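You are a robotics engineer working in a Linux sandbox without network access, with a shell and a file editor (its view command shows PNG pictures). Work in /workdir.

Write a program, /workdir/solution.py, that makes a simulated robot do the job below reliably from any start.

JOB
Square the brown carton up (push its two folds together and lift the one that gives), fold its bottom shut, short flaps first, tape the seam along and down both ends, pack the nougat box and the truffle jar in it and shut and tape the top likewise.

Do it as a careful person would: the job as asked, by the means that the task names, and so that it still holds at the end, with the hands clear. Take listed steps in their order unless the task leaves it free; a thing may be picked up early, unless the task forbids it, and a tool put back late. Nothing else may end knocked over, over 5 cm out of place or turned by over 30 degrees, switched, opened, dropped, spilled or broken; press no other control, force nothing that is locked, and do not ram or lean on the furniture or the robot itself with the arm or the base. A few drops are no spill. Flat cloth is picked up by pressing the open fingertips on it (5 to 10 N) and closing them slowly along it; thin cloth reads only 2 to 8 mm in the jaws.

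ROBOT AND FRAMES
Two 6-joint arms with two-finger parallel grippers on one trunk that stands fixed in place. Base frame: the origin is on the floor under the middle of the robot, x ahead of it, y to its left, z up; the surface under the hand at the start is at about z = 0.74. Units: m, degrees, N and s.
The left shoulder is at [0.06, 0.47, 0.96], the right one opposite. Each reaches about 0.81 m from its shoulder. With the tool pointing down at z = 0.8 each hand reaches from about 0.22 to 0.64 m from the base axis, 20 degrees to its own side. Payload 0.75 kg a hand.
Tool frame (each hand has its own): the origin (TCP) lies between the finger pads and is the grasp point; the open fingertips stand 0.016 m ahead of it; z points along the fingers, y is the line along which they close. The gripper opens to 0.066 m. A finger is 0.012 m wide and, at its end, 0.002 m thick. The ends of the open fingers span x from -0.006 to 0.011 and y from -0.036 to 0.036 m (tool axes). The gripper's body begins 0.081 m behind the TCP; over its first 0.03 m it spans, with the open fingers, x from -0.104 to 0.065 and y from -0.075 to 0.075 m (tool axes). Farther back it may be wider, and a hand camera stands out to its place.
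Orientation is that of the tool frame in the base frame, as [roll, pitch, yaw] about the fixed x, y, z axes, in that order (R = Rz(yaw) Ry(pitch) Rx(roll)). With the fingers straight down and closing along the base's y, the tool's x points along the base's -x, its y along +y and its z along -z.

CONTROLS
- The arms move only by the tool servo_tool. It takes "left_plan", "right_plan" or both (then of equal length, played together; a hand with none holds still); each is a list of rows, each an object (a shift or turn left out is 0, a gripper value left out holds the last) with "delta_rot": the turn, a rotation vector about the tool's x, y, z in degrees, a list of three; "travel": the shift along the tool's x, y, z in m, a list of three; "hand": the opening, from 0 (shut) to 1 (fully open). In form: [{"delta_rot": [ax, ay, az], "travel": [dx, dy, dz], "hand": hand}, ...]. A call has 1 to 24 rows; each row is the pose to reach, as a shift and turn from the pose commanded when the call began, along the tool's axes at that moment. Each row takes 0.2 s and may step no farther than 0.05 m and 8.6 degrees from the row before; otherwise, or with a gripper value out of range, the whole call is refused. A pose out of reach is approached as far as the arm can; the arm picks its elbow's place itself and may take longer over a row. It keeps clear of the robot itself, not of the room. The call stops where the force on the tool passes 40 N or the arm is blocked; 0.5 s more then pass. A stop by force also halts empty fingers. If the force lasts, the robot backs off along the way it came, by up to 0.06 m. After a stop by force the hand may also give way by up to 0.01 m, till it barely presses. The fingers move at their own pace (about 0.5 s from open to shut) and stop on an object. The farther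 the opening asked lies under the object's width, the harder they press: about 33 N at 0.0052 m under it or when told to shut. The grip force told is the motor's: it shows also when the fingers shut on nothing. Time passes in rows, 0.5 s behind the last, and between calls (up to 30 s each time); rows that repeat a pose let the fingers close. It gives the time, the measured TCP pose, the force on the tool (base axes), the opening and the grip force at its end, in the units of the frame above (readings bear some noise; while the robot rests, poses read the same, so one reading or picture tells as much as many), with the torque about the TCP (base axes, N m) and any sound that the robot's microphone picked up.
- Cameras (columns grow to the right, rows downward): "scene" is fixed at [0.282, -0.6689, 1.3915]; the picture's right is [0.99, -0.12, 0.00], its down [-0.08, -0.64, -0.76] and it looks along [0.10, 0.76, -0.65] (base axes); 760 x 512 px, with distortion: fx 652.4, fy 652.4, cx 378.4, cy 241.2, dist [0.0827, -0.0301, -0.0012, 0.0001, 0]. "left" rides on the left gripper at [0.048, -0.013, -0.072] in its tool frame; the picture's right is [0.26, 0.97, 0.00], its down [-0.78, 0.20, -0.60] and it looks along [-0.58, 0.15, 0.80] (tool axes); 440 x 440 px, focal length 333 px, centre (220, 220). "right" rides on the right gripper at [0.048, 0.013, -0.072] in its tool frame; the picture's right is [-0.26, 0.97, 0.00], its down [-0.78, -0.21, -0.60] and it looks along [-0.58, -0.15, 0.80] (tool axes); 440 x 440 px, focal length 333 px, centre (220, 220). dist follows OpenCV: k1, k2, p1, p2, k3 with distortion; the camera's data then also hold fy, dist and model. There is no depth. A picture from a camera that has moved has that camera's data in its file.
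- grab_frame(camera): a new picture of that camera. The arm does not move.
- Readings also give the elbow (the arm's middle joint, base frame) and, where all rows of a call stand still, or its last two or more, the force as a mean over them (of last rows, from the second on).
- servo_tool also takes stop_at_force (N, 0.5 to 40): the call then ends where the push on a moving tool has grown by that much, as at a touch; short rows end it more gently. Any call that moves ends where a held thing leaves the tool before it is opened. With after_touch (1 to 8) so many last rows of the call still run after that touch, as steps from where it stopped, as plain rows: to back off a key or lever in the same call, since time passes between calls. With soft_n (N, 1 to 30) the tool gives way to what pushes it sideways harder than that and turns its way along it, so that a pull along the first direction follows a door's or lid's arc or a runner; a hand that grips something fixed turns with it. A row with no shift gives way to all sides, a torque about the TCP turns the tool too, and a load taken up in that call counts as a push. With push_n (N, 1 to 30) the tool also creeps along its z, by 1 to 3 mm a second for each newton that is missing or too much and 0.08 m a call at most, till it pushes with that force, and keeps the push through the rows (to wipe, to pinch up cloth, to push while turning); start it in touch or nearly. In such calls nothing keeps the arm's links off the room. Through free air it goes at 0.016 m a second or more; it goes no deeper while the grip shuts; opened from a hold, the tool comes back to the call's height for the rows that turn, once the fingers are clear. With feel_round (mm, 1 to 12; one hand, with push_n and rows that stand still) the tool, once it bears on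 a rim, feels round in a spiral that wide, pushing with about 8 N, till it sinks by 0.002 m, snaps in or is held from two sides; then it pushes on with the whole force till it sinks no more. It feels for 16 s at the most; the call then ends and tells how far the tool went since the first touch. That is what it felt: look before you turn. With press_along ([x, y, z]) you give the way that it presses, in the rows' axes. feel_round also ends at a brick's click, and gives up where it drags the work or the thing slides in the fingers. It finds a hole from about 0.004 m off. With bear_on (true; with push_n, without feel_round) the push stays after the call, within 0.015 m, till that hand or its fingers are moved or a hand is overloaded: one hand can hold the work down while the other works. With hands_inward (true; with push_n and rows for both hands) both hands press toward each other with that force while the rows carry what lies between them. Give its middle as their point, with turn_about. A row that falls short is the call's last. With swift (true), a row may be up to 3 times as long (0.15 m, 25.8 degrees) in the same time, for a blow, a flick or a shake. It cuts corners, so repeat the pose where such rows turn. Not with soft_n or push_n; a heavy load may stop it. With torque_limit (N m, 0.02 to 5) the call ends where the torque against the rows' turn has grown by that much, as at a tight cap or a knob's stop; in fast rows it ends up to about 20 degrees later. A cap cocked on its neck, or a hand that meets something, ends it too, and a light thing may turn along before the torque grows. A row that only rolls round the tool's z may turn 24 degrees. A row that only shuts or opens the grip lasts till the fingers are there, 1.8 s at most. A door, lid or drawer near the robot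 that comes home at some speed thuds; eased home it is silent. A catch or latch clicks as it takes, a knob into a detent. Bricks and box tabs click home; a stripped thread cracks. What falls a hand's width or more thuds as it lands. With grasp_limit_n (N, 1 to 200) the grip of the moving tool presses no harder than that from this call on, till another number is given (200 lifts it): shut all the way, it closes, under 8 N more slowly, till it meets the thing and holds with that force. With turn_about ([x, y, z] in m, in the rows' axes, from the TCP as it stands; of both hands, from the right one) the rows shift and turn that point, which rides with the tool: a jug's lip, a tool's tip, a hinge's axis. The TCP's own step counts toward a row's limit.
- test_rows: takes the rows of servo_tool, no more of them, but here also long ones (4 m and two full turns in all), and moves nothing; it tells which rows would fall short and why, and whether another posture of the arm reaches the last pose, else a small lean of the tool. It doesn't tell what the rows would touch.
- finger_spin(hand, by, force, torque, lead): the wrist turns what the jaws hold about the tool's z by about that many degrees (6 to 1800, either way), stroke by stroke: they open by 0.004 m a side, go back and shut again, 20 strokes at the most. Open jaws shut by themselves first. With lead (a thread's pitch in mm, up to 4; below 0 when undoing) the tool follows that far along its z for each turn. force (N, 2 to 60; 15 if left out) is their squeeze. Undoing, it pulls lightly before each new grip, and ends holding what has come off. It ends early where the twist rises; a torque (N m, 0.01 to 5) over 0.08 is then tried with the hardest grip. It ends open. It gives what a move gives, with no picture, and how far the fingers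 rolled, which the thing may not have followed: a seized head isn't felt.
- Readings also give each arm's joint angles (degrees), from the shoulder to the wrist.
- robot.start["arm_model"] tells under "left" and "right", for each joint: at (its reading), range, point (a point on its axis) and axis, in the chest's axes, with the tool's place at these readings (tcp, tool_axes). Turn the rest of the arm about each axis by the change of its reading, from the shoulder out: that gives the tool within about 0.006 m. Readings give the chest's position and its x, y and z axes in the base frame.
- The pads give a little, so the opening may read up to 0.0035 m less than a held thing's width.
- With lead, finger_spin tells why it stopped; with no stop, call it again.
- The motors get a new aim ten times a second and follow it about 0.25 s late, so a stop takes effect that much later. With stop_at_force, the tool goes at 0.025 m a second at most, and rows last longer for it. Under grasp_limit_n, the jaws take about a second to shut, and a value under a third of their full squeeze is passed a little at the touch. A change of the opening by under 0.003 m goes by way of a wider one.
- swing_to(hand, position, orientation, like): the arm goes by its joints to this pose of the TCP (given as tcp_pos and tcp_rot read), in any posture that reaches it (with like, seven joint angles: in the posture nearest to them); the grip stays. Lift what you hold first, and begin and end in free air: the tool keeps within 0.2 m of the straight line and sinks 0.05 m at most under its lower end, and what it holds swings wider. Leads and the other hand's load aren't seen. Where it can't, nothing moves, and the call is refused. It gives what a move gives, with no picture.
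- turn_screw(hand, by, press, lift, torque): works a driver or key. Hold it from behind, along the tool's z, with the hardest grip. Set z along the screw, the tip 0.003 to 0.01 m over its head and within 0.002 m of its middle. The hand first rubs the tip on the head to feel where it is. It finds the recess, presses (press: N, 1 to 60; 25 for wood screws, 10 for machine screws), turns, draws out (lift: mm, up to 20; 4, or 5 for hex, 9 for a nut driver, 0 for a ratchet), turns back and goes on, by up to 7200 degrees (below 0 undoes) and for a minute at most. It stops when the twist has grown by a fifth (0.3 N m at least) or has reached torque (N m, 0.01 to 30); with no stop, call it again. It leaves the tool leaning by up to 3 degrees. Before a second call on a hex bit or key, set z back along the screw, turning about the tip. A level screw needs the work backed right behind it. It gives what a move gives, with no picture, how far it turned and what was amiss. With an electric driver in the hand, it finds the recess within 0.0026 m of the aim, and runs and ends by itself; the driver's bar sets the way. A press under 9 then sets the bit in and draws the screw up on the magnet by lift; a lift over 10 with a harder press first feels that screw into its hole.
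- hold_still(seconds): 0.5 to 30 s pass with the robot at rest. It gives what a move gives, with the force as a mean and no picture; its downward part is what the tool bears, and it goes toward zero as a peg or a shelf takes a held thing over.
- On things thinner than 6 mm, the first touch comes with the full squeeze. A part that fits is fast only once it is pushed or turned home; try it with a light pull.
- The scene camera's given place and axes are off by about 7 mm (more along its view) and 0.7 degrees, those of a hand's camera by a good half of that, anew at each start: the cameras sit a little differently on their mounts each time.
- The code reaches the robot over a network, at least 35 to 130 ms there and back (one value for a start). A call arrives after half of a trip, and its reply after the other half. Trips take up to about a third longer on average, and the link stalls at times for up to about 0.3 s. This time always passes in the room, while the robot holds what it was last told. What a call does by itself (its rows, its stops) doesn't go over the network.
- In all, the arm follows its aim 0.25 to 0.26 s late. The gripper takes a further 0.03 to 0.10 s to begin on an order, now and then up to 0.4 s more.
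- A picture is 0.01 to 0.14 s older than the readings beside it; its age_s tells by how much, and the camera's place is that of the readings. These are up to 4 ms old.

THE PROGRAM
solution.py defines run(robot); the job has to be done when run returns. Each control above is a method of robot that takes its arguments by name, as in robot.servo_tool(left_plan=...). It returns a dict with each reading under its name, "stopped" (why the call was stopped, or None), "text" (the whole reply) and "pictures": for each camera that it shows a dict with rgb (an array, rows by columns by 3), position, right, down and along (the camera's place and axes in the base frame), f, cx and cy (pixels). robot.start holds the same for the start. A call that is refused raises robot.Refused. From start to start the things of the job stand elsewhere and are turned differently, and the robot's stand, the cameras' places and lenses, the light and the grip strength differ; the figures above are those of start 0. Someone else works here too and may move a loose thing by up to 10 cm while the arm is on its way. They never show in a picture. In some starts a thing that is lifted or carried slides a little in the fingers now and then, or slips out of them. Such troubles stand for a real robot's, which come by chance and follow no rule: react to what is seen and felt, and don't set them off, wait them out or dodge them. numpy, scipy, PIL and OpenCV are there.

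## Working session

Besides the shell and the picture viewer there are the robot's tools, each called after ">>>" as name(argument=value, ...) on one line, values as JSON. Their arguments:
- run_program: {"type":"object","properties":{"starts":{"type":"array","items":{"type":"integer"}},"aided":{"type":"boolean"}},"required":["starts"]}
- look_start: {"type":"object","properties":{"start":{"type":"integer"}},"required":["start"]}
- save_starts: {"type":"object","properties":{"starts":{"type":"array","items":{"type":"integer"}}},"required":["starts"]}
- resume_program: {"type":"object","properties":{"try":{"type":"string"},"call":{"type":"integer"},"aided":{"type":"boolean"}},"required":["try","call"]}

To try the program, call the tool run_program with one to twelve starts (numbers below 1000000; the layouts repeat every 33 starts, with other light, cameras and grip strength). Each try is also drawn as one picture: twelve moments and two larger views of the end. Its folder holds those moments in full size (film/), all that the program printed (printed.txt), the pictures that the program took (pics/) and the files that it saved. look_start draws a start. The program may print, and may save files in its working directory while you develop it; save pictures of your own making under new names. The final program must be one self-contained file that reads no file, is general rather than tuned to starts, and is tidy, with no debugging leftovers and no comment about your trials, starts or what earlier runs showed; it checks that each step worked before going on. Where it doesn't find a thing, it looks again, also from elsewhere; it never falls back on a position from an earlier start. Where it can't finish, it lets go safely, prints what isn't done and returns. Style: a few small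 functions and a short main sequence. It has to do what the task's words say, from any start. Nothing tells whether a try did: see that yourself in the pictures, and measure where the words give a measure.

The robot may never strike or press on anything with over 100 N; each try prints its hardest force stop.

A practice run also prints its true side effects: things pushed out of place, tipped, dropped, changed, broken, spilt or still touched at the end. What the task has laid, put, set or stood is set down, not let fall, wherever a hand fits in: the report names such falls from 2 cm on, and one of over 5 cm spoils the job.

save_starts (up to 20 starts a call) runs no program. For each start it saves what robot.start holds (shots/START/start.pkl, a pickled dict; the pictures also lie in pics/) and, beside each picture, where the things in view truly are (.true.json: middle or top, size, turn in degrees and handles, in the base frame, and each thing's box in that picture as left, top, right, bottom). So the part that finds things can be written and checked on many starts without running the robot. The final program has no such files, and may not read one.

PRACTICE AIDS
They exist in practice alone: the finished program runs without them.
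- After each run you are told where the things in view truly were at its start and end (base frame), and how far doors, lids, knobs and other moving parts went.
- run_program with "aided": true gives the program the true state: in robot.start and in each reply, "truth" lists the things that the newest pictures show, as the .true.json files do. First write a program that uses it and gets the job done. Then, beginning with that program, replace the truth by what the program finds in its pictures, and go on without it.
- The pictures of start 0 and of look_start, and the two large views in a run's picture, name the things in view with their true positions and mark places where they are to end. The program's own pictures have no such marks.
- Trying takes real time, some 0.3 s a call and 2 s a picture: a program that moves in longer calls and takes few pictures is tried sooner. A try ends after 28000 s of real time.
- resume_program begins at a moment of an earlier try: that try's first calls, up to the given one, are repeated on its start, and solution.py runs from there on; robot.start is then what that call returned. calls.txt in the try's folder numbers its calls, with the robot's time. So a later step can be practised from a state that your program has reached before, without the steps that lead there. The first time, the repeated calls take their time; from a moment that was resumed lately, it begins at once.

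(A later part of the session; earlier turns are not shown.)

View /workdir/view/a.jpg

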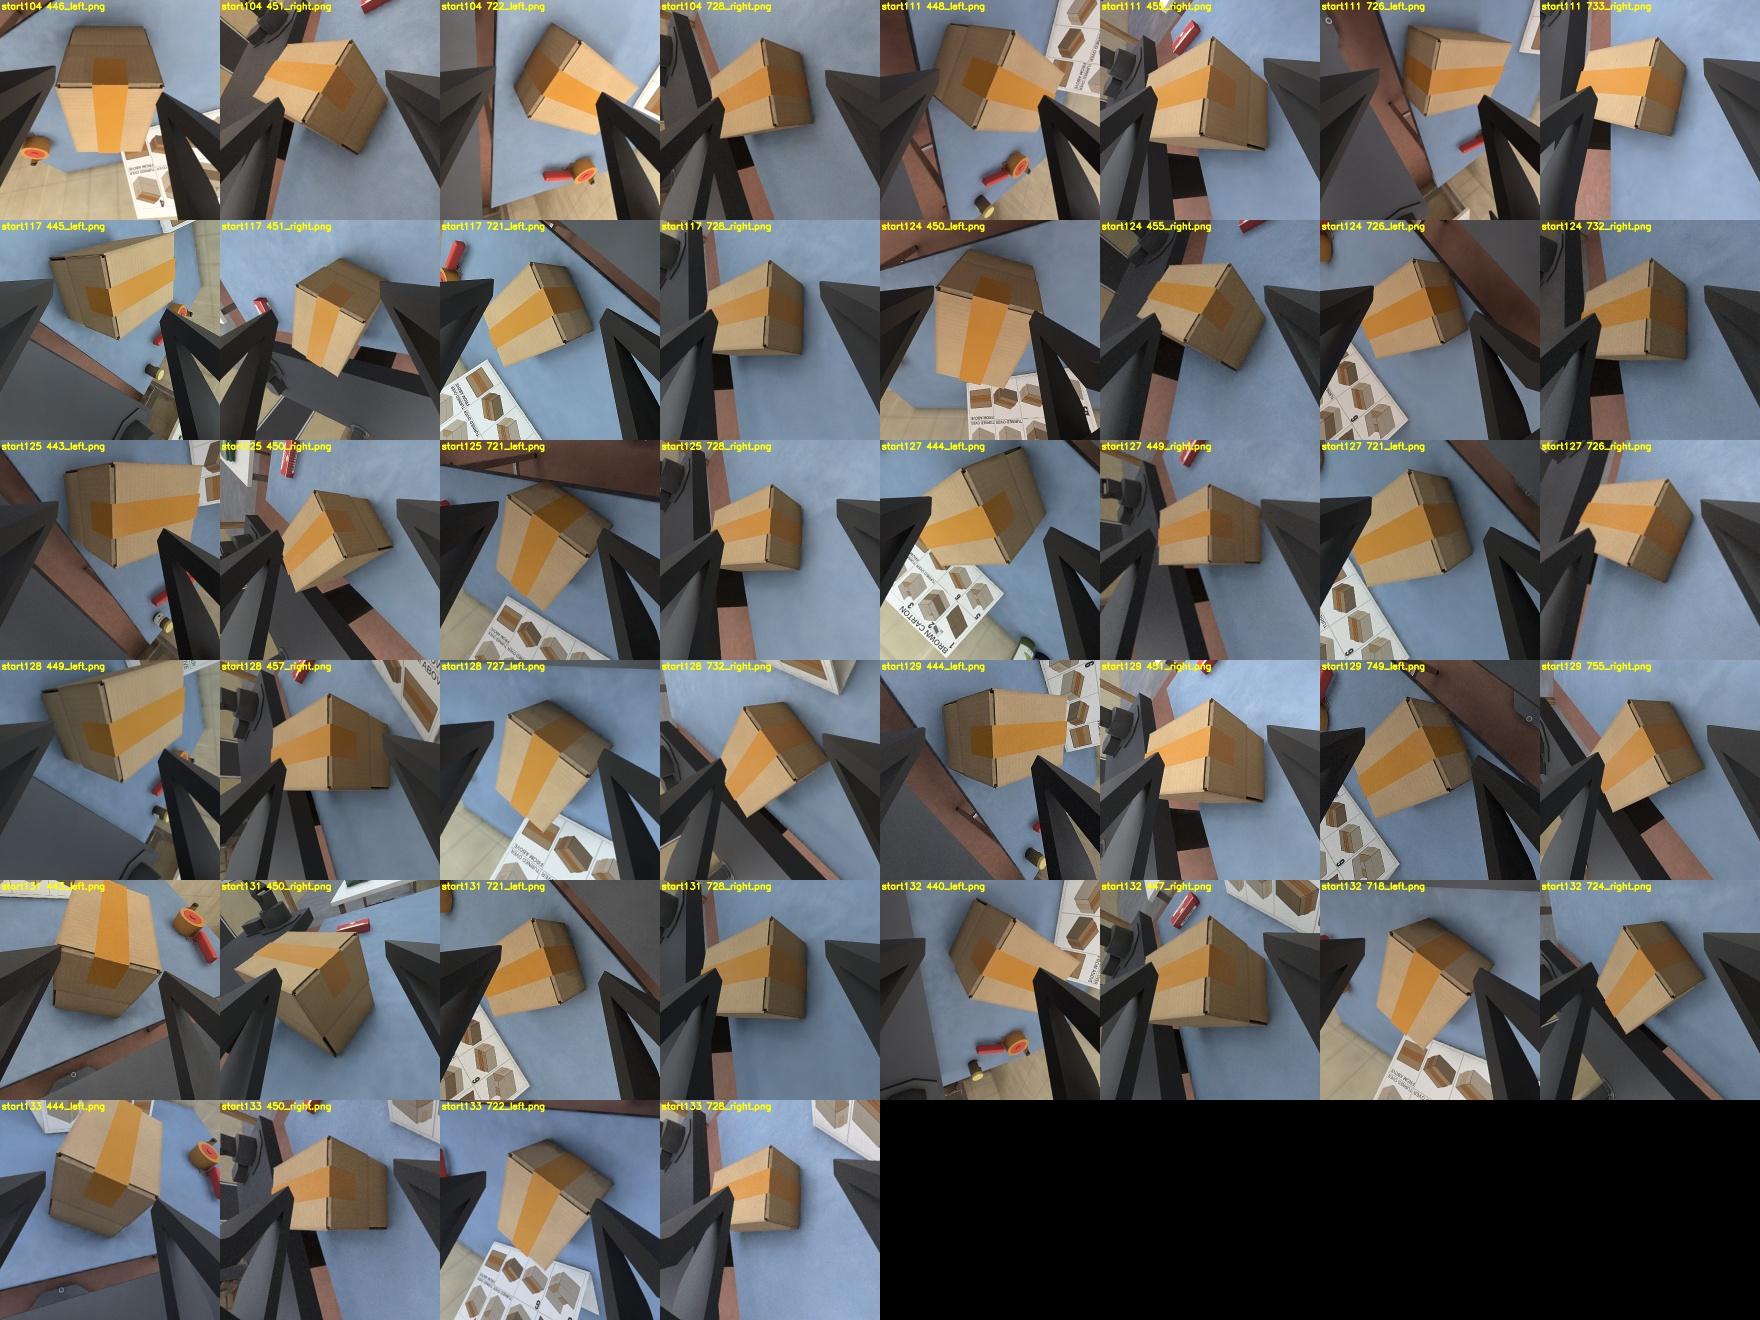

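>>> run_program(starts=[134,135,136,137,138,139,140,141,142,143,144,145])

```text
start 134: the program ran to its end; ended at 1648 s after 718 calls; force stops 0; side effects: none; picture: runs/079_start134/film.png
truly, at the start (base frame, m): brown carton middle [0.373, 0.005, 0.742], turned -12.0 degrees; nougat box middle [0.422, 0.269, 0.757], turned 134.0 degrees; brown carton inside top [0.364, -0.039, 0.813], turned -12.0 degrees; truffle jar middle [0.295, -0.324, 0.776], turned 114.0 degrees; brown carton left bottom flap middle [0.326, -0.069, 0.748], turned to 0.0 degrees (shut 90.0, open 0.0); brown carton front bottom flap middle [0.355, -0.08, 0.742], turned to 0.0 degrees (shut 90.0, open 0.0); brown carton left wall middle [0.344, 0.011, 0.748], turned to 2.0 degrees (shut 90.0, open 0.0); brown carton back bottom flap middle [0.492, -0.109, 0.751], turned to 0.0 degrees (shut 90.0, open 0.0); brown carton back wall middle [0.51, -0.025, 0.751], turned to 178.0 degrees (shut 90.0, open 0.0); brown carton left top flap middle [0.361, 0.092, 0.748], turned to 0.0 degrees (shut 90.0, open 0.0); brown carton front top flap middle [0.392, 0.089, 0.742], turned to 0.0 degrees (shut 90.0, open 0.0); brown carton back top flap middle [0.528, 0.059, 0.751], turned to 0.0 degrees (shut 90.0, open 0.0); red tape gun middle [0.438, -0.462, 0.769], turned 6.0 degrees
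truly, at the end (base frame, m): brown carton middle [0.345, -0.094, 0.792], turned 158.0 degrees; red tape gun middle [0.44, -0.467, 0.769], turned 5.0 degrees; brown carton front top flap middle [0.359, -0.061, 0.843], turned to 90.3 degrees (shut 90.0, open 0.0)
truly, parts that move: brown carton left bottom flap turns from 90 (shut) to 0 (open) degrees: 0 at the start, 0 to 138.6 on the way, 89.7 at the end; brown carton front bottom flap turns from 90 (shut) to 0 (open) degrees: 0 at the start, -1.5 to 90.4 on the way, 90 at the end; brown carton left wall turns from 90 (shut) to 0 (open) degrees: 2 at the start, 2 to 135 on the way, 89.8 at the end; brown carton back bottom flap turns from 90 (shut) to 0 (open) degrees: 0 at the start, -11.7 to 90.4 on the way, 90 at the end; brown carton back wall turns from 90 (shut) to 0 (open) degrees: 178 at the start, 45 to 178 on the way, 90.2 at the end; brown carton left top flap turns from 90 (shut) to 0 (open) degrees: 0 at the start, 0 to 141 on the way, 90 at the end; brown carton front top flap turns from 90 (shut) to 0 (open) degrees: 0 at the start, -111.3 to 90.4 on the way, 90.3 at the end; brown carton back top flap turns from 90 (shut) to 0 (open) degrees: 0 at the start, -108.9 to 90.4 on the way, 90.3 at the end

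start 135: the program ran to its end; ended at 582 s after 294 calls; force stops 0; side effects: none; picture: runs/079_start135/film.png
truly, at the start (base frame, m): brown carton middle [0.303, 0.164, 0.742], turned -73.0 degrees; nougat box middle [0.391, 0.363, 0.757], turned -78.0 degrees; brown carton inside top [0.26, 0.151, 0.813], turned -73.0 degrees; truffle jar middle [0.403, -0.203, 0.776], turned 168.0 degrees; brown carton back wall middle [0.345, 0.03, 0.751], turned to 178.0 degrees (shut 90.0, open 0.0); brown carton back bottom flap middle [0.262, 0.005, 0.751], turned to 0.0 degrees (shut 90.0, open 0.0); brown carton back top flap middle [0.427, 0.056, 0.751], turned to 0.0 degrees (shut 90.0, open 0.0); brown carton front bottom flap middle [0.221, 0.138, 0.742], turned to 0.0 degrees (shut 90.0, open 0.0); brown carton front top flap middle [0.385, 0.19, 0.742], turned to 0.0 degrees (shut 90.0, open 0.0); brown carton left wall middle [0.294, 0.193, 0.748], turned to 2.0 degrees (shut 90.0, open 0.0); brown carton left bottom flap middle [0.215, 0.168, 0.748], turned to 0.0 degrees (shut 90.0, open 0.0); brown carton left top flap middle [0.373, 0.217, 0.748], turned to 0.0 degrees (shut 90.0, open 0.0); leaflet middle [0.691, 0.002, 0.873], turned -77.0 degrees; red tape gun middle [0.5, -0.335, 0.769], turned 0.0 degrees
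truly, at the end (base frame, m): brown carton middle [0.303, 0.164, 0.742], turned -73.0 degrees; nougat box middle [0.391, 0.363, 0.757], turned -78.0 degrees; brown carton inside top [0.26, 0.151, 0.813], turned -73.0 degrees; truffle jar middle [0.299, -0.539, 0.776], turned 33.0 degrees; red tape gun middle [0.517, -0.468, 0.769], turned -18.0 degrees; brown carton left top flap middle [0.373, 0.217, 0.748], turned to 0.0 degrees (shut 90.0, open 0.0); brown carton left wall middle [0.294, 0.193, 0.748], turned to 2.0 degrees (shut 90.0, open 0.0); brown carton front top flap middle [0.385, 0.19, 0.742], turned to 0.0 degrees (shut 90.0, open 0.0); brown carton left bottom flap middle [0.215, 0.168, 0.748], turned to 0.0 degrees (shut 90.0, open 0.0); brown carton front bottom flap middle [0.221, 0.138, 0.742], turned to 0.0 degrees (shut 90.0, open 0.0)
truly, parts that move: brown carton back wall turns from 90 (shut) to 0 (open) degrees: 178 at the start, 178 to 178 on the way, 178 at the end; brown carton back bottom flap turns from 90 (shut) to 0 (open) degrees: 0 at the start, 0 to 0 on the way, 0 at the end; brown carton back top flap turns from 90 (shut) to 0 (open) degrees: 0 at the start, 0 to 0 on the way, 0 at the end; brown carton front bottom flap turns from 90 (shut) to 0 (open) degrees: 0 at the start, 0 to 0 on the way, 0 at the end; brown carton front top flap turns from 90 (shut) to 0 (open) degrees: 0 at the start, 0 to 0 on the way, 0 at the end; brown carton left wall turns from 90 (shut) to 0 (open) degrees: 2 at the start, 2 to 2 on the way, 2 at the end; brown carton left bottom flap turns from 90 (shut) to 0 (open) degrees: 0 at the start, 0 to 0 on the way, 0 at the end; brown carton left top flap turns from 90 (shut) to 0 (open) degrees: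 0 at the start, 0 to 0 on the way, 0 at the end
While moving the nougat box aside: the nougat box is no longer where it was.
While moving the nougat box aside: the nougat box is no longer where it was.
While moving the nougat box aside: the nougat box is no longer where it was.
While moving the nougat box aside: the nougat box is no longer where it was.
While moving the nougat box aside: the nougat box is no longer where it was.
While moving the nougat box aside: the nougat box is no longer where it was.
Not done: moving the nougat box aside, lining the flat carton up, squaring the carton, standing the carton up, folding the short bottom flaps, turning the carton for taping, folding the long bottom flaps, taping the bottom, turning the carton over, spreading the long flaps, packing the nougat box, packing the truffle jar, folding the short top flaps, folding the long top flaps, taping the top, putting the tape gun back

start 136: the program ran to its end; ended at 1688 s after 720 calls; force stops 0; side effects: none; picture: runs/079_start136/film.png
truly, at the start (base frame, m): brown carton middle [0.303, 0.075, 0.742], turned -66.0 degrees; nougat box middle [0.369, 0.284, 0.757], turned -163.0 degrees; brown carton inside top [0.262, 0.057, 0.813], turned -66.0 degrees; truffle jar middle [0.335, -0.243, 0.776], turned 74.0 degrees; brown carton back bottom flap middle [0.281, -0.088, 0.751], turned to 0.0 degrees (shut 90.0, open 0.0); brown carton back wall middle [0.36, -0.053, 0.751], turned to 178.0 degrees (shut 90.0, open 0.0); brown carton front bottom flap middle [0.224, 0.04, 0.742], turned to 0.0 degrees (shut 90.0, open 0.0); brown carton left bottom flap middle [0.215, 0.069, 0.748], turned to 0.0 degrees (shut 90.0, open 0.0); brown carton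 left wall middle [0.291, 0.102, 0.748], turned to 2.0 degrees (shut 90.0, open 0.0); brown carton left top flap middle [0.366, 0.136, 0.748], turned to 0.0 degrees (shut 90.0, open 0.0); brown carton back top flap middle [0.439, -0.018, 0.751], turned to 0.0 degrees (shut 90.0, open 0.0); brown carton front top flap middle [0.382, 0.11, 0.742], turned to 0.0 degrees (shut 90.0, open 0.0)
truly, at the end (base frame, m): brown carton middle [0.341, -0.095, 0.792], turned 156.0 degrees; red tape gun middle [0.401, -0.412, 0.769], turned 16.0 degrees
truly, parts that move: brown carton back bottom flap turns from 90 (shut) to 0 (open) degrees: 0 at the start, -12 to 90.4 on the way, 90 at the end; brown carton back wall turns from 90 (shut) to 0 (open) degrees: 178 at the start, 45 to 178 on the way, 90.4 at the end; brown carton front bottom flap turns from 90 (shut) to 0 (open) degrees: 0 at the start, -1.9 to 90.4 on the way, 90 at the end; brown carton left bottom flap turns from 90 (shut) to 0 (open) degrees: 0 at the start, 0 to 138.6 on the way, 89.7 at the end; brown carton left wall turns from 90 (shut) to 0 (open) degrees: 2 at the start, 2 to 135 on the way, 89.6 at the end; brown carton left top flap turns from 90 (shut) to 0 (open) degrees: 0 at the start, 0 to 140.6 on the way, 90 at the end; brown carton back top flap turns from 90 (shut) to 0 (open) degrees: 0 at the start, -106.5 to 90.4 on the way, 90.3 at the end; brown carton front top flap turns from 90 (shut) to 0 (open) degrees: 0 at the start, -110 to 90.4 on the way, 90.3 at the end
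While packing the nougat box: the nougat box is no longer where it was.

start 137: the program ran to its end; ended at 1687 s after 722 calls; force stops 0; side effects: none; picture: runs/079_start137/film.png
truly, at the start (base frame, m): brown carton middle [0.366, 0.045, 0.742], turned -56.0 degrees; nougat box middle [0.52, 0.377, 0.757], turned -58.0 degrees; brown carton inside top [0.329, 0.021, 0.813], turned -56.0 degrees; truffle jar middle [0.31, -0.167, 0.776], turned -112.0 degrees; brown carton back bottom flap middle [0.372, -0.119, 0.751], turned to 0.0 degrees (shut 90.0, open 0.0); brown carton back wall middle [0.444, -0.071, 0.751], turned to 178.0 degrees (shut 90.0, open 0.0); brown carton front bottom flap middle [0.294, -0.003, 0.742], turned to 0.0 degrees (shut 90.0, open 0.0); brown carton left bottom flap middle [0.28, 0.025, 0.748], turned to 0.0 degrees (shut 90.0, open 0.0); brown carton left top flap middle [0.417, 0.116, 0.748], turned to 0.0 degrees (shut 90.0, open 0.0); brown carton left wall middle [0.349, 0.07, 0.748], turned to 2.0 degrees (shut 90.0, open 0.0); brown carton back top flap middle [0.515, -0.023, 0.751], turned to 0.0 degrees (shut 90.0, open 0.0); brown carton front top flap middle [0.437, 0.093, 0.742], turned to 0.0 degrees (shut 90.0, open 0.0); red tape gun middle [0.51, -0.329, 0.769], turned 21.0 degrees
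truly, at the end (base frame, m): brown carton middle [0.349, -0.097, 0.792], turned 158.0 degrees; red tape gun middle [0.509, -0.332, 0.769], turned 20.0 degrees
truly, parts that move: brown carton back bottom flap turns from 90 (shut) to 0 (open) degrees: 0 at the start, -12.8 to 90.4 on the way, 90 at the end; brown carton back wall turns from 90 (shut) to 0 (open) degrees: 178 at the start, 45 to 178 on the way, 90.6 at the end; brown carton front bottom flap turns from 90 (shut) to 0 (open) degrees: 0 at the start, -1.4 to 90.4 on the way, 90 at the end; brown carton left bottom flap turns from 90 (shut) to 0 (open) degrees: 0 at the start, 0 to 138.8 on the way, 89.7 at the end; brown carton left top flap turns from 90 (shut) to 0 (open) degrees: 0 at the start, 0 to 141.1 on the way, 90 at the end; brown carton left wall turns from 90 (shut) to 0 (open) degrees: 2 at the start, 2 to 135 on the way, 89.4 at the end; brown carton back top flap turns from 90 (shut) to 0 (open) degrees: 0 at the start, -107.1 to 90.4 on the way, 90.3 at the end; brown carton front top flap turns from 90 (shut) to 0 (open) degrees: 0 at the start, -112.8 to 90.4 on the way, 90.3 at the end
While packing the truffle jar: the truffle jar slipped out of the fingers.

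start 138: the program ran to its end; ended at 1567 s after 689 calls; force stops 0; side effects: none; picture: runs/079_start138/film.png
truly, at the start (base frame, m): brown carton middle [0.432, 0.104, 0.742], turned -75.0 degrees; nougat box middle [0.515, 0.321, 0.757], turned 102.0 degrees; brown carton inside top [0.389, 0.092, 0.813], turned -75.0 degrees; truffle jar middle [0.356, -0.245, 0.776], turned 146.0 degrees; brown carton back bottom flap middle [0.386, -0.054, 0.751], turned to 0.0 degrees (shut 90.0, open 0.0); brown carton left wall middle [0.424, 0.133, 0.748], turned to 2.0 degrees (shut 90.0, open 0.0); brown carton left top flap middle [0.504, 0.155, 0.748], turned to 0.0 degrees (shut 90.0, open 0.0); brown carton right bottom flap middle [0.398, -0.082, 0.744], turned to -0.0 degrees (shut 90.0, open 0.0); brown carton front bottom flap middle [0.349, 0.081, 0.742], turned to 0.0 degrees (shut 90.0, open 0.0); brown carton left bottom flap middle [0.345, 0.111, 0.748], turned to 0.0 degrees (shut 90.0, open 0.0); brown carton front top flap middle [0.516, 0.127, 0.742], turned to 0.0 degrees (shut 90.0, open 0.0); brown carton back wall middle [0.47, -0.031, 0.751], turned to 178.0 degrees (shut 90.0, open 0.0); brown carton right wall middle [0.478, -0.06, 0.744], turned to 2.0 degrees (shut 90.0, open 0.0); brown carton back top flap middle [0.553, -0.008, 0.751], turned to 0.0 degrees (shut 90.0, open 0.0); brown carton right top flap middle [0.557, -0.038, 0.744], turned to -0.0 degrees (shut 90.0, open 0.0)
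truly, at the end (base frame, m): brown carton middle [0.349, -0.094, 0.792], turned 156.0 degrees; red tape gun middle [0.585, -0.307, 0.769], turned -4.0 degrees
truly, parts that move: brown carton back bottom flap turns from 90 (shut) to 0 (open) degrees: 0 at the start, -13.4 to 90.4 on the way, 90 at the end; brown carton left wall turns from 90 (shut) to 0 (open) degrees: 2 at the start, 2 to 135 on the way, 89.8 at the end; brown carton left top flap turns from 90 (shut) to 0 (open) degrees: 0 at the start, 0 to 140.6 on the way, 90 at the end; brown carton right bottom flap turns from 90 (shut) to 0 (open) degrees: -0 at the start, -0 to 139 on the way, 89.7 at the end; brown carton front bottom flap turns from 90 (shut) to 0 (open) degrees: 0 at the start, -1.5 to 90.4 on the way, 90 at the end; brown carton left bottom flap turns from 90 (shut) to 0 (open) degrees: 0 at the start, 0 to 138.5 on the way, 89.7 at the end; brown carton front top flap turns from 90 (shut) to 0 (open) degrees: 0 at the start, -113.4 to 90.4 on the way, 90.3 at the end; brown carton back wall turns from 90 (shut) to 0 (open) degrees: 178 at the start, 45 to 178 on the way, 90.2 at the end

start 139: the program ran to its end; ended at 1577 s after 689 calls; force stops 0; side effects: none; picture: runs/079_start139/film.png
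truly, at the start (base frame, m): brown carton middle [0.455, -0.03, 0.742], turned -90.0 degrees; nougat box middle [0.426, 0.117, 0.757], turned 6.0 degrees; brown carton inside top [0.41, -0.03, 0.813], turned -90.0 degrees; truffle jar middle [0.402, -0.317, 0.776], turned 110.0 degrees; brown carton left bottom flap middle [0.373, 0.0, 0.748], turned to 0.0 degrees (shut 90.0, open 0.0); brown carton front bottom flap middle [0.369, -0.03, 0.742], turned to 0.0 degrees (shut 90.0, open 0.0); brown carton back bottom flap middle [0.369, -0.17, 0.751], turned to 0.0 degrees (shut 90.0, open 0.0); brown carton left wall middle [0.455, 0.0, 0.748], turned to 2.0 degrees (shut 90.0, open 0.0); brown carton right bottom flap middle [0.373, -0.2, 0.744], turned to -0.0 degrees (shut 90.0, open 0.0); brown carton back wall middle [0.455, -0.17, 0.751], turned to 178.0 degrees (shut 90.0, open 0.0); brown carton right wall middle [0.455, -0.2, 0.744], turned to 2.0 degrees (shut 90.0, open 0.0); brown carton left top flap middle [0.537, 0.0, 0.748], turned to 0.0 degrees (shut 90.0, open 0.0); brown carton front top flap middle [0.541, -0.03, 0.742], turned to 0.0 degrees (shut 90.0, open 0.0); brown carton back top flap middle [0.541, -0.17, 0.751], turned to 0.0 degrees (shut 90.0, open 0.0); brown carton right top flap middle [0.537, -0.2, 0.744], turned to -0.0 degrees (shut 90.0, open 0.0)
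truly, at the end (base frame, m): brown carton middle [0.347, -0.096, 0.792], turned 157.0 degrees; red tape gun middle [0.489, -0.467, 0.769], turned 10.0 degrees; brown carton front top flap middle [0.361, -0.063, 0.843], turned to 90.3 degrees (shut 90.0, open 0.0)
truly, parts that move: brown carton left bottom flap turns from 90 (shut) to 0 (open) degrees: 0 at the start, 0 to 138.4 on the way, 89.7 at the end; brown carton front bottom flap turns from 90 (shut) to 0 (open) degrees: 0 at the start, -0.5 to 90.4 on the way, 90 at the end; brown carton back bottom flap turns from 90 (shut) to 0 (open) degrees: 0 at the start, -12.3 to 90.4 on the way, 90 at the end; brown carton left wall turns from 90 (shut) to 0 (open) degrees: 2 at the start, 2 to 135 on the way, 89.7 at the end; brown carton right bottom flap turns from 90 (shut) to 0 (open) degrees: -0 at the start, -0 to 138.5 on the way, 89.7 at the end; brown carton back wall turns from 90 (shut) to 0 (open) degrees: 178 at the start, 45 to 178 on the way, 90.3 at the end; brown carton right wall turns from 90 (shut) to 0 (open) degrees: 2 at the start, 2 to 135 on the way, 89.7 at the end; brown carton left top flap turns from 90 (shut) to 0 (open) degrees: 0 at the start, 0 to 140.8 on the way, 90 at the end

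start 140: the program ran to its end; ended at 1609 s after 690 calls; force stops 0; side effects: none; picture: runs/079_start140/film.png
truly, at the start (base frame, m): brown carton middle [0.408, 0.043, 0.742], turned -89.0 degrees; nougat box middle [0.508, 0.234, 0.757], turned 47.0 degrees; brown carton inside top [0.363, 0.042, 0.813], turned -89.0 degrees; truffle jar middle [0.457, -0.275, 0.776], turned -11.0 degrees; brown carton back bottom flap middle [0.323, -0.098, 0.751], turned to 0.0 degrees (shut 90.0, open 0.0); brown carton left bottom flap middle [0.325, 0.072, 0.748], turned to 0.0 degrees (shut 90.0, open 0.0); brown carton right bottom flap middle [0.327, -0.128, 0.744], turned to -0.0 degrees (shut 90.0, open 0.0); brown carton left wall middle [0.408, 0.073, 0.748], turned to 2.0 degrees (shut 90.0, open 0.0); brown carton front bottom flap middle [0.322, 0.042, 0.742], turned to 0.0 degrees (shut 90.0, open 0.0); brown carton back wall middle [0.409, -0.097, 0.751], turned to 178.0 degrees (shut 90.0, open 0.0); brown carton right wall middle [0.409, -0.128, 0.744], turned to 2.0 degrees (shut 90.0, open 0.0); brown carton left top flap middle [0.49, 0.073, 0.748], turned to 0.0 degrees (shut 90.0, open 0.0); brown carton front top flap middle [0.494, 0.043, 0.742], turned to 0.0 degrees (shut 90.0, open 0.0); brown carton back top flap middle [0.495, -0.097, 0.751], turned to 0.0 degrees (shut 90.0, open 0.0); brown carton right top flap middle [0.492, -0.127, 0.744], turned to -0.0 degrees (shut 90.0, open 0.0)
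truly, at the end (base frame, m): brown carton middle [0.349, -0.097, 0.792], turned 156.0 degrees; red tape gun middle [0.493, -0.417, 0.769], turned 9.0 degrees; brown carton front top flap middle [0.363, -0.064, 0.843], turned to 90.3 degrees (shut 90.0, open 0.0)
truly, parts that move: brown carton back bottom flap turns from 90 (shut) to 0 (open) degrees: 0 at the start, -11 to 90.4 on the way, 90 at the end; brown carton left bottom flap turns from 90 (shut) to 0 (open) degrees: 0 at the start, 0 to 138.5 on the way, 89.7 at the end; brown carton right bottom flap turns from 90 (shut) to 0 (open) degrees: -0 at the start, -0 to 138.6 on the way, 89.7 at the end; brown carton left wall turns from 90 (shut) to 0 (open) degrees: 2 at the start, 2 to 135 on the way, 89.5 at the end; brown carton front bottom flap turns from 90 (shut) to 0 (open) degrees: 0 at the start, -1.2 to 90.4 on the way, 90 at the end; brown carton back wall turns from 90 (shut) to 0 (open) degrees: 178 at the start, 45 to 178 on the way, 90.5 at the end; brown carton right wall turns from 90 (shut) to 0 (open) degrees: 2 at the start, 2 to 135 on the way, 89.5 at the end; brown carton left top flap turns from 90 (shut) to 0 (open) degrees: 0 at the start, 0 to 140.8 on the way, 90 at the end

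start 141: the program ran to its end; ended at 1667 s after 736 calls; force stops 0; side effects: none; picture: runs/079_start141/film.png
truly, at the start (base frame, m): brown carton middle [0.491, -0.004, 0.742], turned -104.0 degrees; nougat box middle [0.489, 0.26, 0.757], turned 167.0 degrees; brown carton inside top [0.447, 0.007, 0.813], turned -104.0 degrees; truffle jar middle [0.351, -0.26, 0.776], turned -36.0 degrees; brown carton left bottom flap middle [0.418, 0.045, 0.748], turned to 0.0 degrees (shut 90.0, open 0.0); brown carton front bottom flap middle [0.407, 0.016, 0.742], turned to 0.0 degrees (shut 90.0, open 0.0); brown carton back bottom flap middle [0.374, -0.119, 0.751], turned to 0.0 degrees (shut 90.0, open 0.0); brown carton left wall middle [0.498, 0.025, 0.748], turned to 2.0 degrees (shut 90.0, open 0.0); brown carton back wall middle [0.458, -0.14, 0.751], turned to 178.0 degrees (shut 90.0, open 0.0); brown carton left top flap middle [0.578, 0.006, 0.748], turned to 0.0 degrees (shut 90.0, open 0.0); brown carton front top flap middle [0.575, -0.024, 0.742], turned to 0.0 degrees (shut 90.0, open 0.0); brown carton back top flap middle [0.542, -0.16, 0.751], turned to 0.0 degrees (shut 90.0, open 0.0)
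truly, at the end (base frame, m): brown carton middle [0.355, -0.097, 0.792], turned 157.0 degrees; red tape gun middle [0.501, -0.407, 0.769], turned 10.0 degrees; brown carton front top flap middle [0.369, -0.064, 0.843], turned to 90.3 degrees (shut 90.0, open 0.0)
truly, parts that move: brown carton left bottom flap turns from 90 (shut) to 0 (open) degrees: 0 at the start, 0 to 138.8 on the way, 89.7 at the end; brown carton front bottom flap turns from 90 (shut) to 0 (open) degrees: 0 at the start, -0.8 to 90.4 on the way, 90 at the end; brown carton back bottom flap turns from 90 (shut) to 0 (open) degrees: 0 at the start, -12.3 to 90.4 on the way, 90 at the end; brown carton left wall turns from 90 (shut) to 0 (open) degrees: 2 at the start, 2 to 135 on the way, 89.9 at the end; brown carton back wall turns from 90 (shut) to 0 (open) degrees: 178 at the start, 45 to 178 on the way, 90.1 at the end; brown carton left top flap turns from 90 (shut) to 0 (open) degrees: 0 at the start, 0 to 141.2 on the way, 90 at the end; brown carton front top flap turns from 90 (shut) to 0 (open) degrees: 0 at the start, -112.6 to 90.5 on the way, 90.3 at the end; brown carton back top flap turns from 90 (shut) to 0 (open) degrees: 0 at the start, -109.6 to 90.5 on the way, 90.3 at the end
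While moving the truffle jar aside: the truffle jar slipped out of the fingers.
While moving the truffle jar aside: the truffle jar slipped out of the fingers.

start 142: the program ran to its end; ended at 1606 s after 701 calls; force stops 0; side effects: none; picture: runs/079_start142/film.png
truly, at the start (base frame, m): brown carton middle [0.436, -0.08, 0.742], turned -59.0 degrees; nougat box middle [0.584, 0.269, 0.757], turned -153.0 degrees; brown carton inside top [0.398, -0.103, 0.813], turned -59.0 degrees; truffle jar middle [0.587, -0.317, 0.776], turned -92.0 degrees; brown carton left bottom flap middle [0.35, -0.096, 0.748], turned to 0.0 degrees (shut 90.0, open 0.0); brown carton left wall middle [0.421, -0.054, 0.748], turned to 2.0 degrees (shut 90.0, open 0.0); brown carton front bottom flap middle [0.362, -0.124, 0.742], turned to 0.0 degrees (shut 90.0, open 0.0); brown carton left top flap middle [0.492, -0.012, 0.748], turned to 0.0 degrees (shut 90.0, open 0.0); brown carton front top flap middle [0.511, -0.036, 0.742], turned to 0.0 degrees (shut 90.0, open 0.0)
truly, at the end (base frame, m): brown carton middle [0.365, -0.095, 0.792], turned 158.0 degrees; red tape gun middle [0.54, -0.488, 0.769], turned 5.0 degrees
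truly, parts that move: brown carton left bottom flap turns from 90 (shut) to 0 (open) degrees: 0 at the start, 0 to 138.4 on the way, 89.7 at the end; brown carton left wall turns from 90 (shut) to 0 (open) degrees: 2 at the start, 2 to 135 on the way, 89.6 at the end; brown carton front bottom flap turns from 90 (shut) to 0 (open) degrees: 0 at the start, -2.5 to 90.4 on the way, 90 at the end; brown carton left top flap turns from 90 (shut) to 0 (open) degrees: 0 at the start, 0 to 140.5 on the way, 90 at the end; brown carton front top flap turns from 90 (shut) to 0 (open) degrees: 0 at the start, -112.7 to 90.4 on the way, 90.3 at the end; brown carton back bottom flap turns from 90 (shut) to 0 (open) degrees: 0 at the start, -13.1 to 90.4 on the way, 90 at the end; brown carton back wall turns from 90 (shut) to 0 (open) degrees: 178 at the start, 45 to 178 on the way, 90.4 at the end; brown carton back top flap turns from 90 (shut) to 0 (open) degrees: 0 at the start, -107.3 to 90.4 on the way, 90.3 at the end

start 143: the program ran to its end; ended at 1551 s after 681 calls; force stops 0; side effects: none; picture: runs/079_start143/film.png
truly, at the start (base frame, m): brown carton middle [0.349, 0.027, 0.742], turned -91.0 degrees; nougat box middle [0.409, 0.255, 0.757], turned -92.0 degrees; brown carton inside top [0.304, 0.027, 0.813], turned -91.0 degrees; truffle jar middle [0.293, -0.256, 0.776], turned -81.0 degrees; brown carton left wall middle [0.349, 0.057, 0.748], turned to 2.0 degrees (shut 90.0, open 0.0); brown carton left bottom flap middle [0.266, 0.058, 0.748], turned to 0.0 degrees (shut 90.0, open 0.0); brown carton left top flap middle [0.431, 0.056, 0.748], turned to 0.0 degrees (shut 90.0, open 0.0); brown carton front bottom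 flap middle [0.262, 0.028, 0.742], turned to 0.0 degrees (shut 90.0, open 0.0); brown carton back bottom flap middle [0.261, -0.112, 0.751], turned to 0.0 degrees (shut 90.0, open 0.0); brown carton right bottom flap middle [0.265, -0.143, 0.744], turned to -0.0 degrees (shut 90.0, open 0.0); brown carton front top flap middle [0.435, 0.026, 0.742], turned to 0.0 degrees (shut 90.0, open 0.0); brown carton back wall middle [0.347, -0.113, 0.751], turned to 178.0 degrees (shut 90.0, open 0.0); brown carton back top flap middle [0.434, -0.114, 0.751], turned to 0.0 degrees (shut 90.0, open 0.0); leaflet middle [0.687, 0.053, 0.873], turned -105.0 degrees
truly, at the end (base frame, m): brown carton middle [0.331, -0.096, 0.792], turned 157.0 degrees; red tape gun middle [0.414, -0.442, 0.769], turned -5.0 degrees
truly, parts that move: brown carton left wall turns from 90 (shut) to 0 (open) degrees: 2 at the start, 2 to 135 on the way, 89.8 at the end; brown carton left bottom flap turns from 90 (shut) to 0 (open) degrees: 0 at the start, 0 to 138.7 on the way, 89.7 at the end; brown carton left top flap turns from 90 (shut) to 0 (open) degrees: 0 at the start, 0 to 140.4 on the way, 90 at the end; brown carton front bottom flap turns from 90 (shut) to 0 (open) degrees: 0 at the start, -1.6 to 90.4 on the way, 90 at the end; brown carton back bottom flap turns from 90 (shut) to 0 (open) degrees: 0 at the start, -12.3 to 90.4 on the way, 90 at the end; brown carton right bottom flap turns from 90 (shut) to 0 (open) degrees: -0 at the start, -0 to 138.5 on the way, 89.7 at the end; brown carton front top flap turns from 90 (shut) to 0 (open) degrees: 0 at the start, -111.1 to 90.4 on the way, 90.3 at the end; brown carton back wall turns from 90 (shut) to 0 (open) degrees: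 178 at the start, 45 to 178 on the way, 90.2 at the end

start 144: the program ran to its end; ended at 1585 s after 696 calls; force stops 0; side effects: none; picture: runs/079_start144/film.png
truly, at the start (base frame, m): brown carton middle [0.445, -0.009, 0.742], turned -93.0 degrees; nougat box middle [0.356, 0.295, 0.757], turned -23.0 degrees; brown carton inside top [0.4, -0.006, 0.813], turned -93.0 degrees; truffle jar middle [0.439, -0.283, 0.776], turned 128.0 degrees; brown carton left bottom flap middle [0.364, 0.026, 0.748], turned to 0.0 degrees (shut 90.0, open 0.0); brown carton front bottom flap middle [0.358, -0.004, 0.742], turned to 0.0 degrees (shut 90.0, open 0.0); brown carton left wall middle [0.446, 0.021, 0.748], turned to 2.0 degrees (shut 90.0, open 0.0); brown carton back bottom flap middle [0.35, -0.143, 0.751], turned to 0.0 degrees (shut 90.0, open 0.0); brown carton back wall middle [0.436, -0.148, 0.751], turned to 178.0 degrees (shut 90.0, open 0.0); brown carton left top flap middle [0.529, 0.017, 0.748], turned to 0.0 degrees (shut 90.0, open 0.0); brown carton front top flap middle [0.531, -0.014, 0.742], turned to 0.0 degrees (shut 90.0, open 0.0); brown carton back top flap middle [0.523, -0.153, 0.751], turned to 0.0 degrees (shut 90.0, open 0.0)
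truly, at the end (base frame, m): brown carton middle [0.35, -0.089, 0.792], turned 158.0 degrees; red tape gun middle [0.54, -0.434, 0.769], turned -4.0 degrees
truly, parts that move: brown carton left bottom flap turns from 90 (shut) to 0 (open) degrees: 0 at the start, 0 to 138.4 on the way, 89.7 at the end; brown carton front bottom flap turns from 90 (shut) to 0 (open) degrees: 0 at the start, -1.5 to 90.4 on the way, 90 at the end; brown carton left wall turns from 90 (shut) to 0 (open) degrees: 2 at the start, 2 to 135 on the way, 89.9 at the end; brown carton back bottom flap turns from 90 (shut) to 0 (open) degrees: 0 at the start, -12.3 to 90.4 on the way, 90 at the end; brown carton back wall turns from 90 (shut) to 0 (open) degrees: 178 at the start, 45 to 178 on the way, 90.1 at the end; brown carton left top flap turns from 90 (shut) to 0 (open) degrees: 0 at the start, 0 to 141.2 on the way, 90 at the end; brown carton front top flap turns from 90 (shut) to 0 (open) degrees: 0 at the start, -111.6 to 90.4 on the way, 90.3 at the end; brown carton back top flap turns from 90 (shut) to 0 (open) degrees: 0 at the start, -106.4 to 90.4 on the way, 90.3 at the end

start 145: the program ran to its end; ended at 1579 s after 696 calls; force stops 0; side effects: none; picture: runs/079_start145/film.png
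truly, at the start (base frame, m): brown carton middle [0.411, -0.084, 0.742], turned -111.0 degrees; nougat box middle [0.408, 0.182, 0.757], turned 118.0 degrees; brown carton inside top [0.37, -0.068, 0.813], turned -111.0 degrees; truffle jar middle [0.315, -0.356, 0.776], turned 167.0 degrees; brown carton left bottom flap middle [0.345, -0.027, 0.748], turned to 0.0 degrees (shut 90.0, open 0.0); brown carton back wall middle [0.361, -0.215, 0.751], turned to 178.0 degrees (shut 90.0, open 0.0); brown carton back top flap middle [0.442, -0.246, 0.751], turned to 0.0 degrees (shut 90.0, open 0.0); brown carton front bottom flap middle [0.331, -0.053, 0.742], turned to 0.0 degrees (shut 90.0, open 0.0); brown carton left wall middle [0.422, -0.056, 0.748], turned to 2.0 degrees (shut 90.0, open 0.0); brown carton back bottom flap middle [0.28, -0.184, 0.751], turned to 0.0 degrees (shut 90.0, open 0.0); brown carton left top flap middle [0.499, -0.086, 0.748], turned to 0.0 degrees (shut 90.0, open 0.0); brown carton front top flap middle [0.492, -0.115, 0.742], turned to 0.0 degrees (shut 90.0, open 0.0); red tape gun middle [0.455, -0.506, 0.769], turned -13.0 degrees; leaflet middle [0.666, -0.051, 0.873], turned -92.0 degrees
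truly, at the end (base frame, m): brown carton middle [0.351, -0.093, 0.792], turned 156.0 degrees; red tape gun middle [0.457, -0.503, 0.769], turned -13.0 degrees
truly, parts that move: brown carton left bottom flap turns from 90 (shut) to 0 (open) degrees: 0 at the start, 0 to 138.4 on the way, 89.7 at the end; brown carton back wall turns from 90 (shut) to 0 (open) degrees: 178 at the start, 45 to 178 on the way, 90.4 at the end; brown carton back top flap turns from 90 (shut) to 0 (open) degrees: 0 at the start, -107.9 to 90.4 on the way, 90.3 at the end; brown carton front bottom flap turns from 90 (shut) to 0 (open) degrees: 0 at the start, -1.5 to 90.4 on the way, 90 at the end; brown carton left wall turns from 90 (shut) to 0 (open) degrees: 2 at the start, 2 to 135 on the way, 89.6 at the end; brown carton back bottom flap turns from 90 (shut) to 0 (open) degrees: 0 at the start, -12.2 to 90.4 on the way, 90 at the end; brown carton left top flap turns from 90 (shut) to 0 (open) degrees: 0 at the start, 0 to 140.7 on the way, 90 at the end; brown carton front top flap turns from 90 (shut) to 0 (open) degrees: 0 at the start, -109.1 to 90.4 on the way, 90.3 at the end
```

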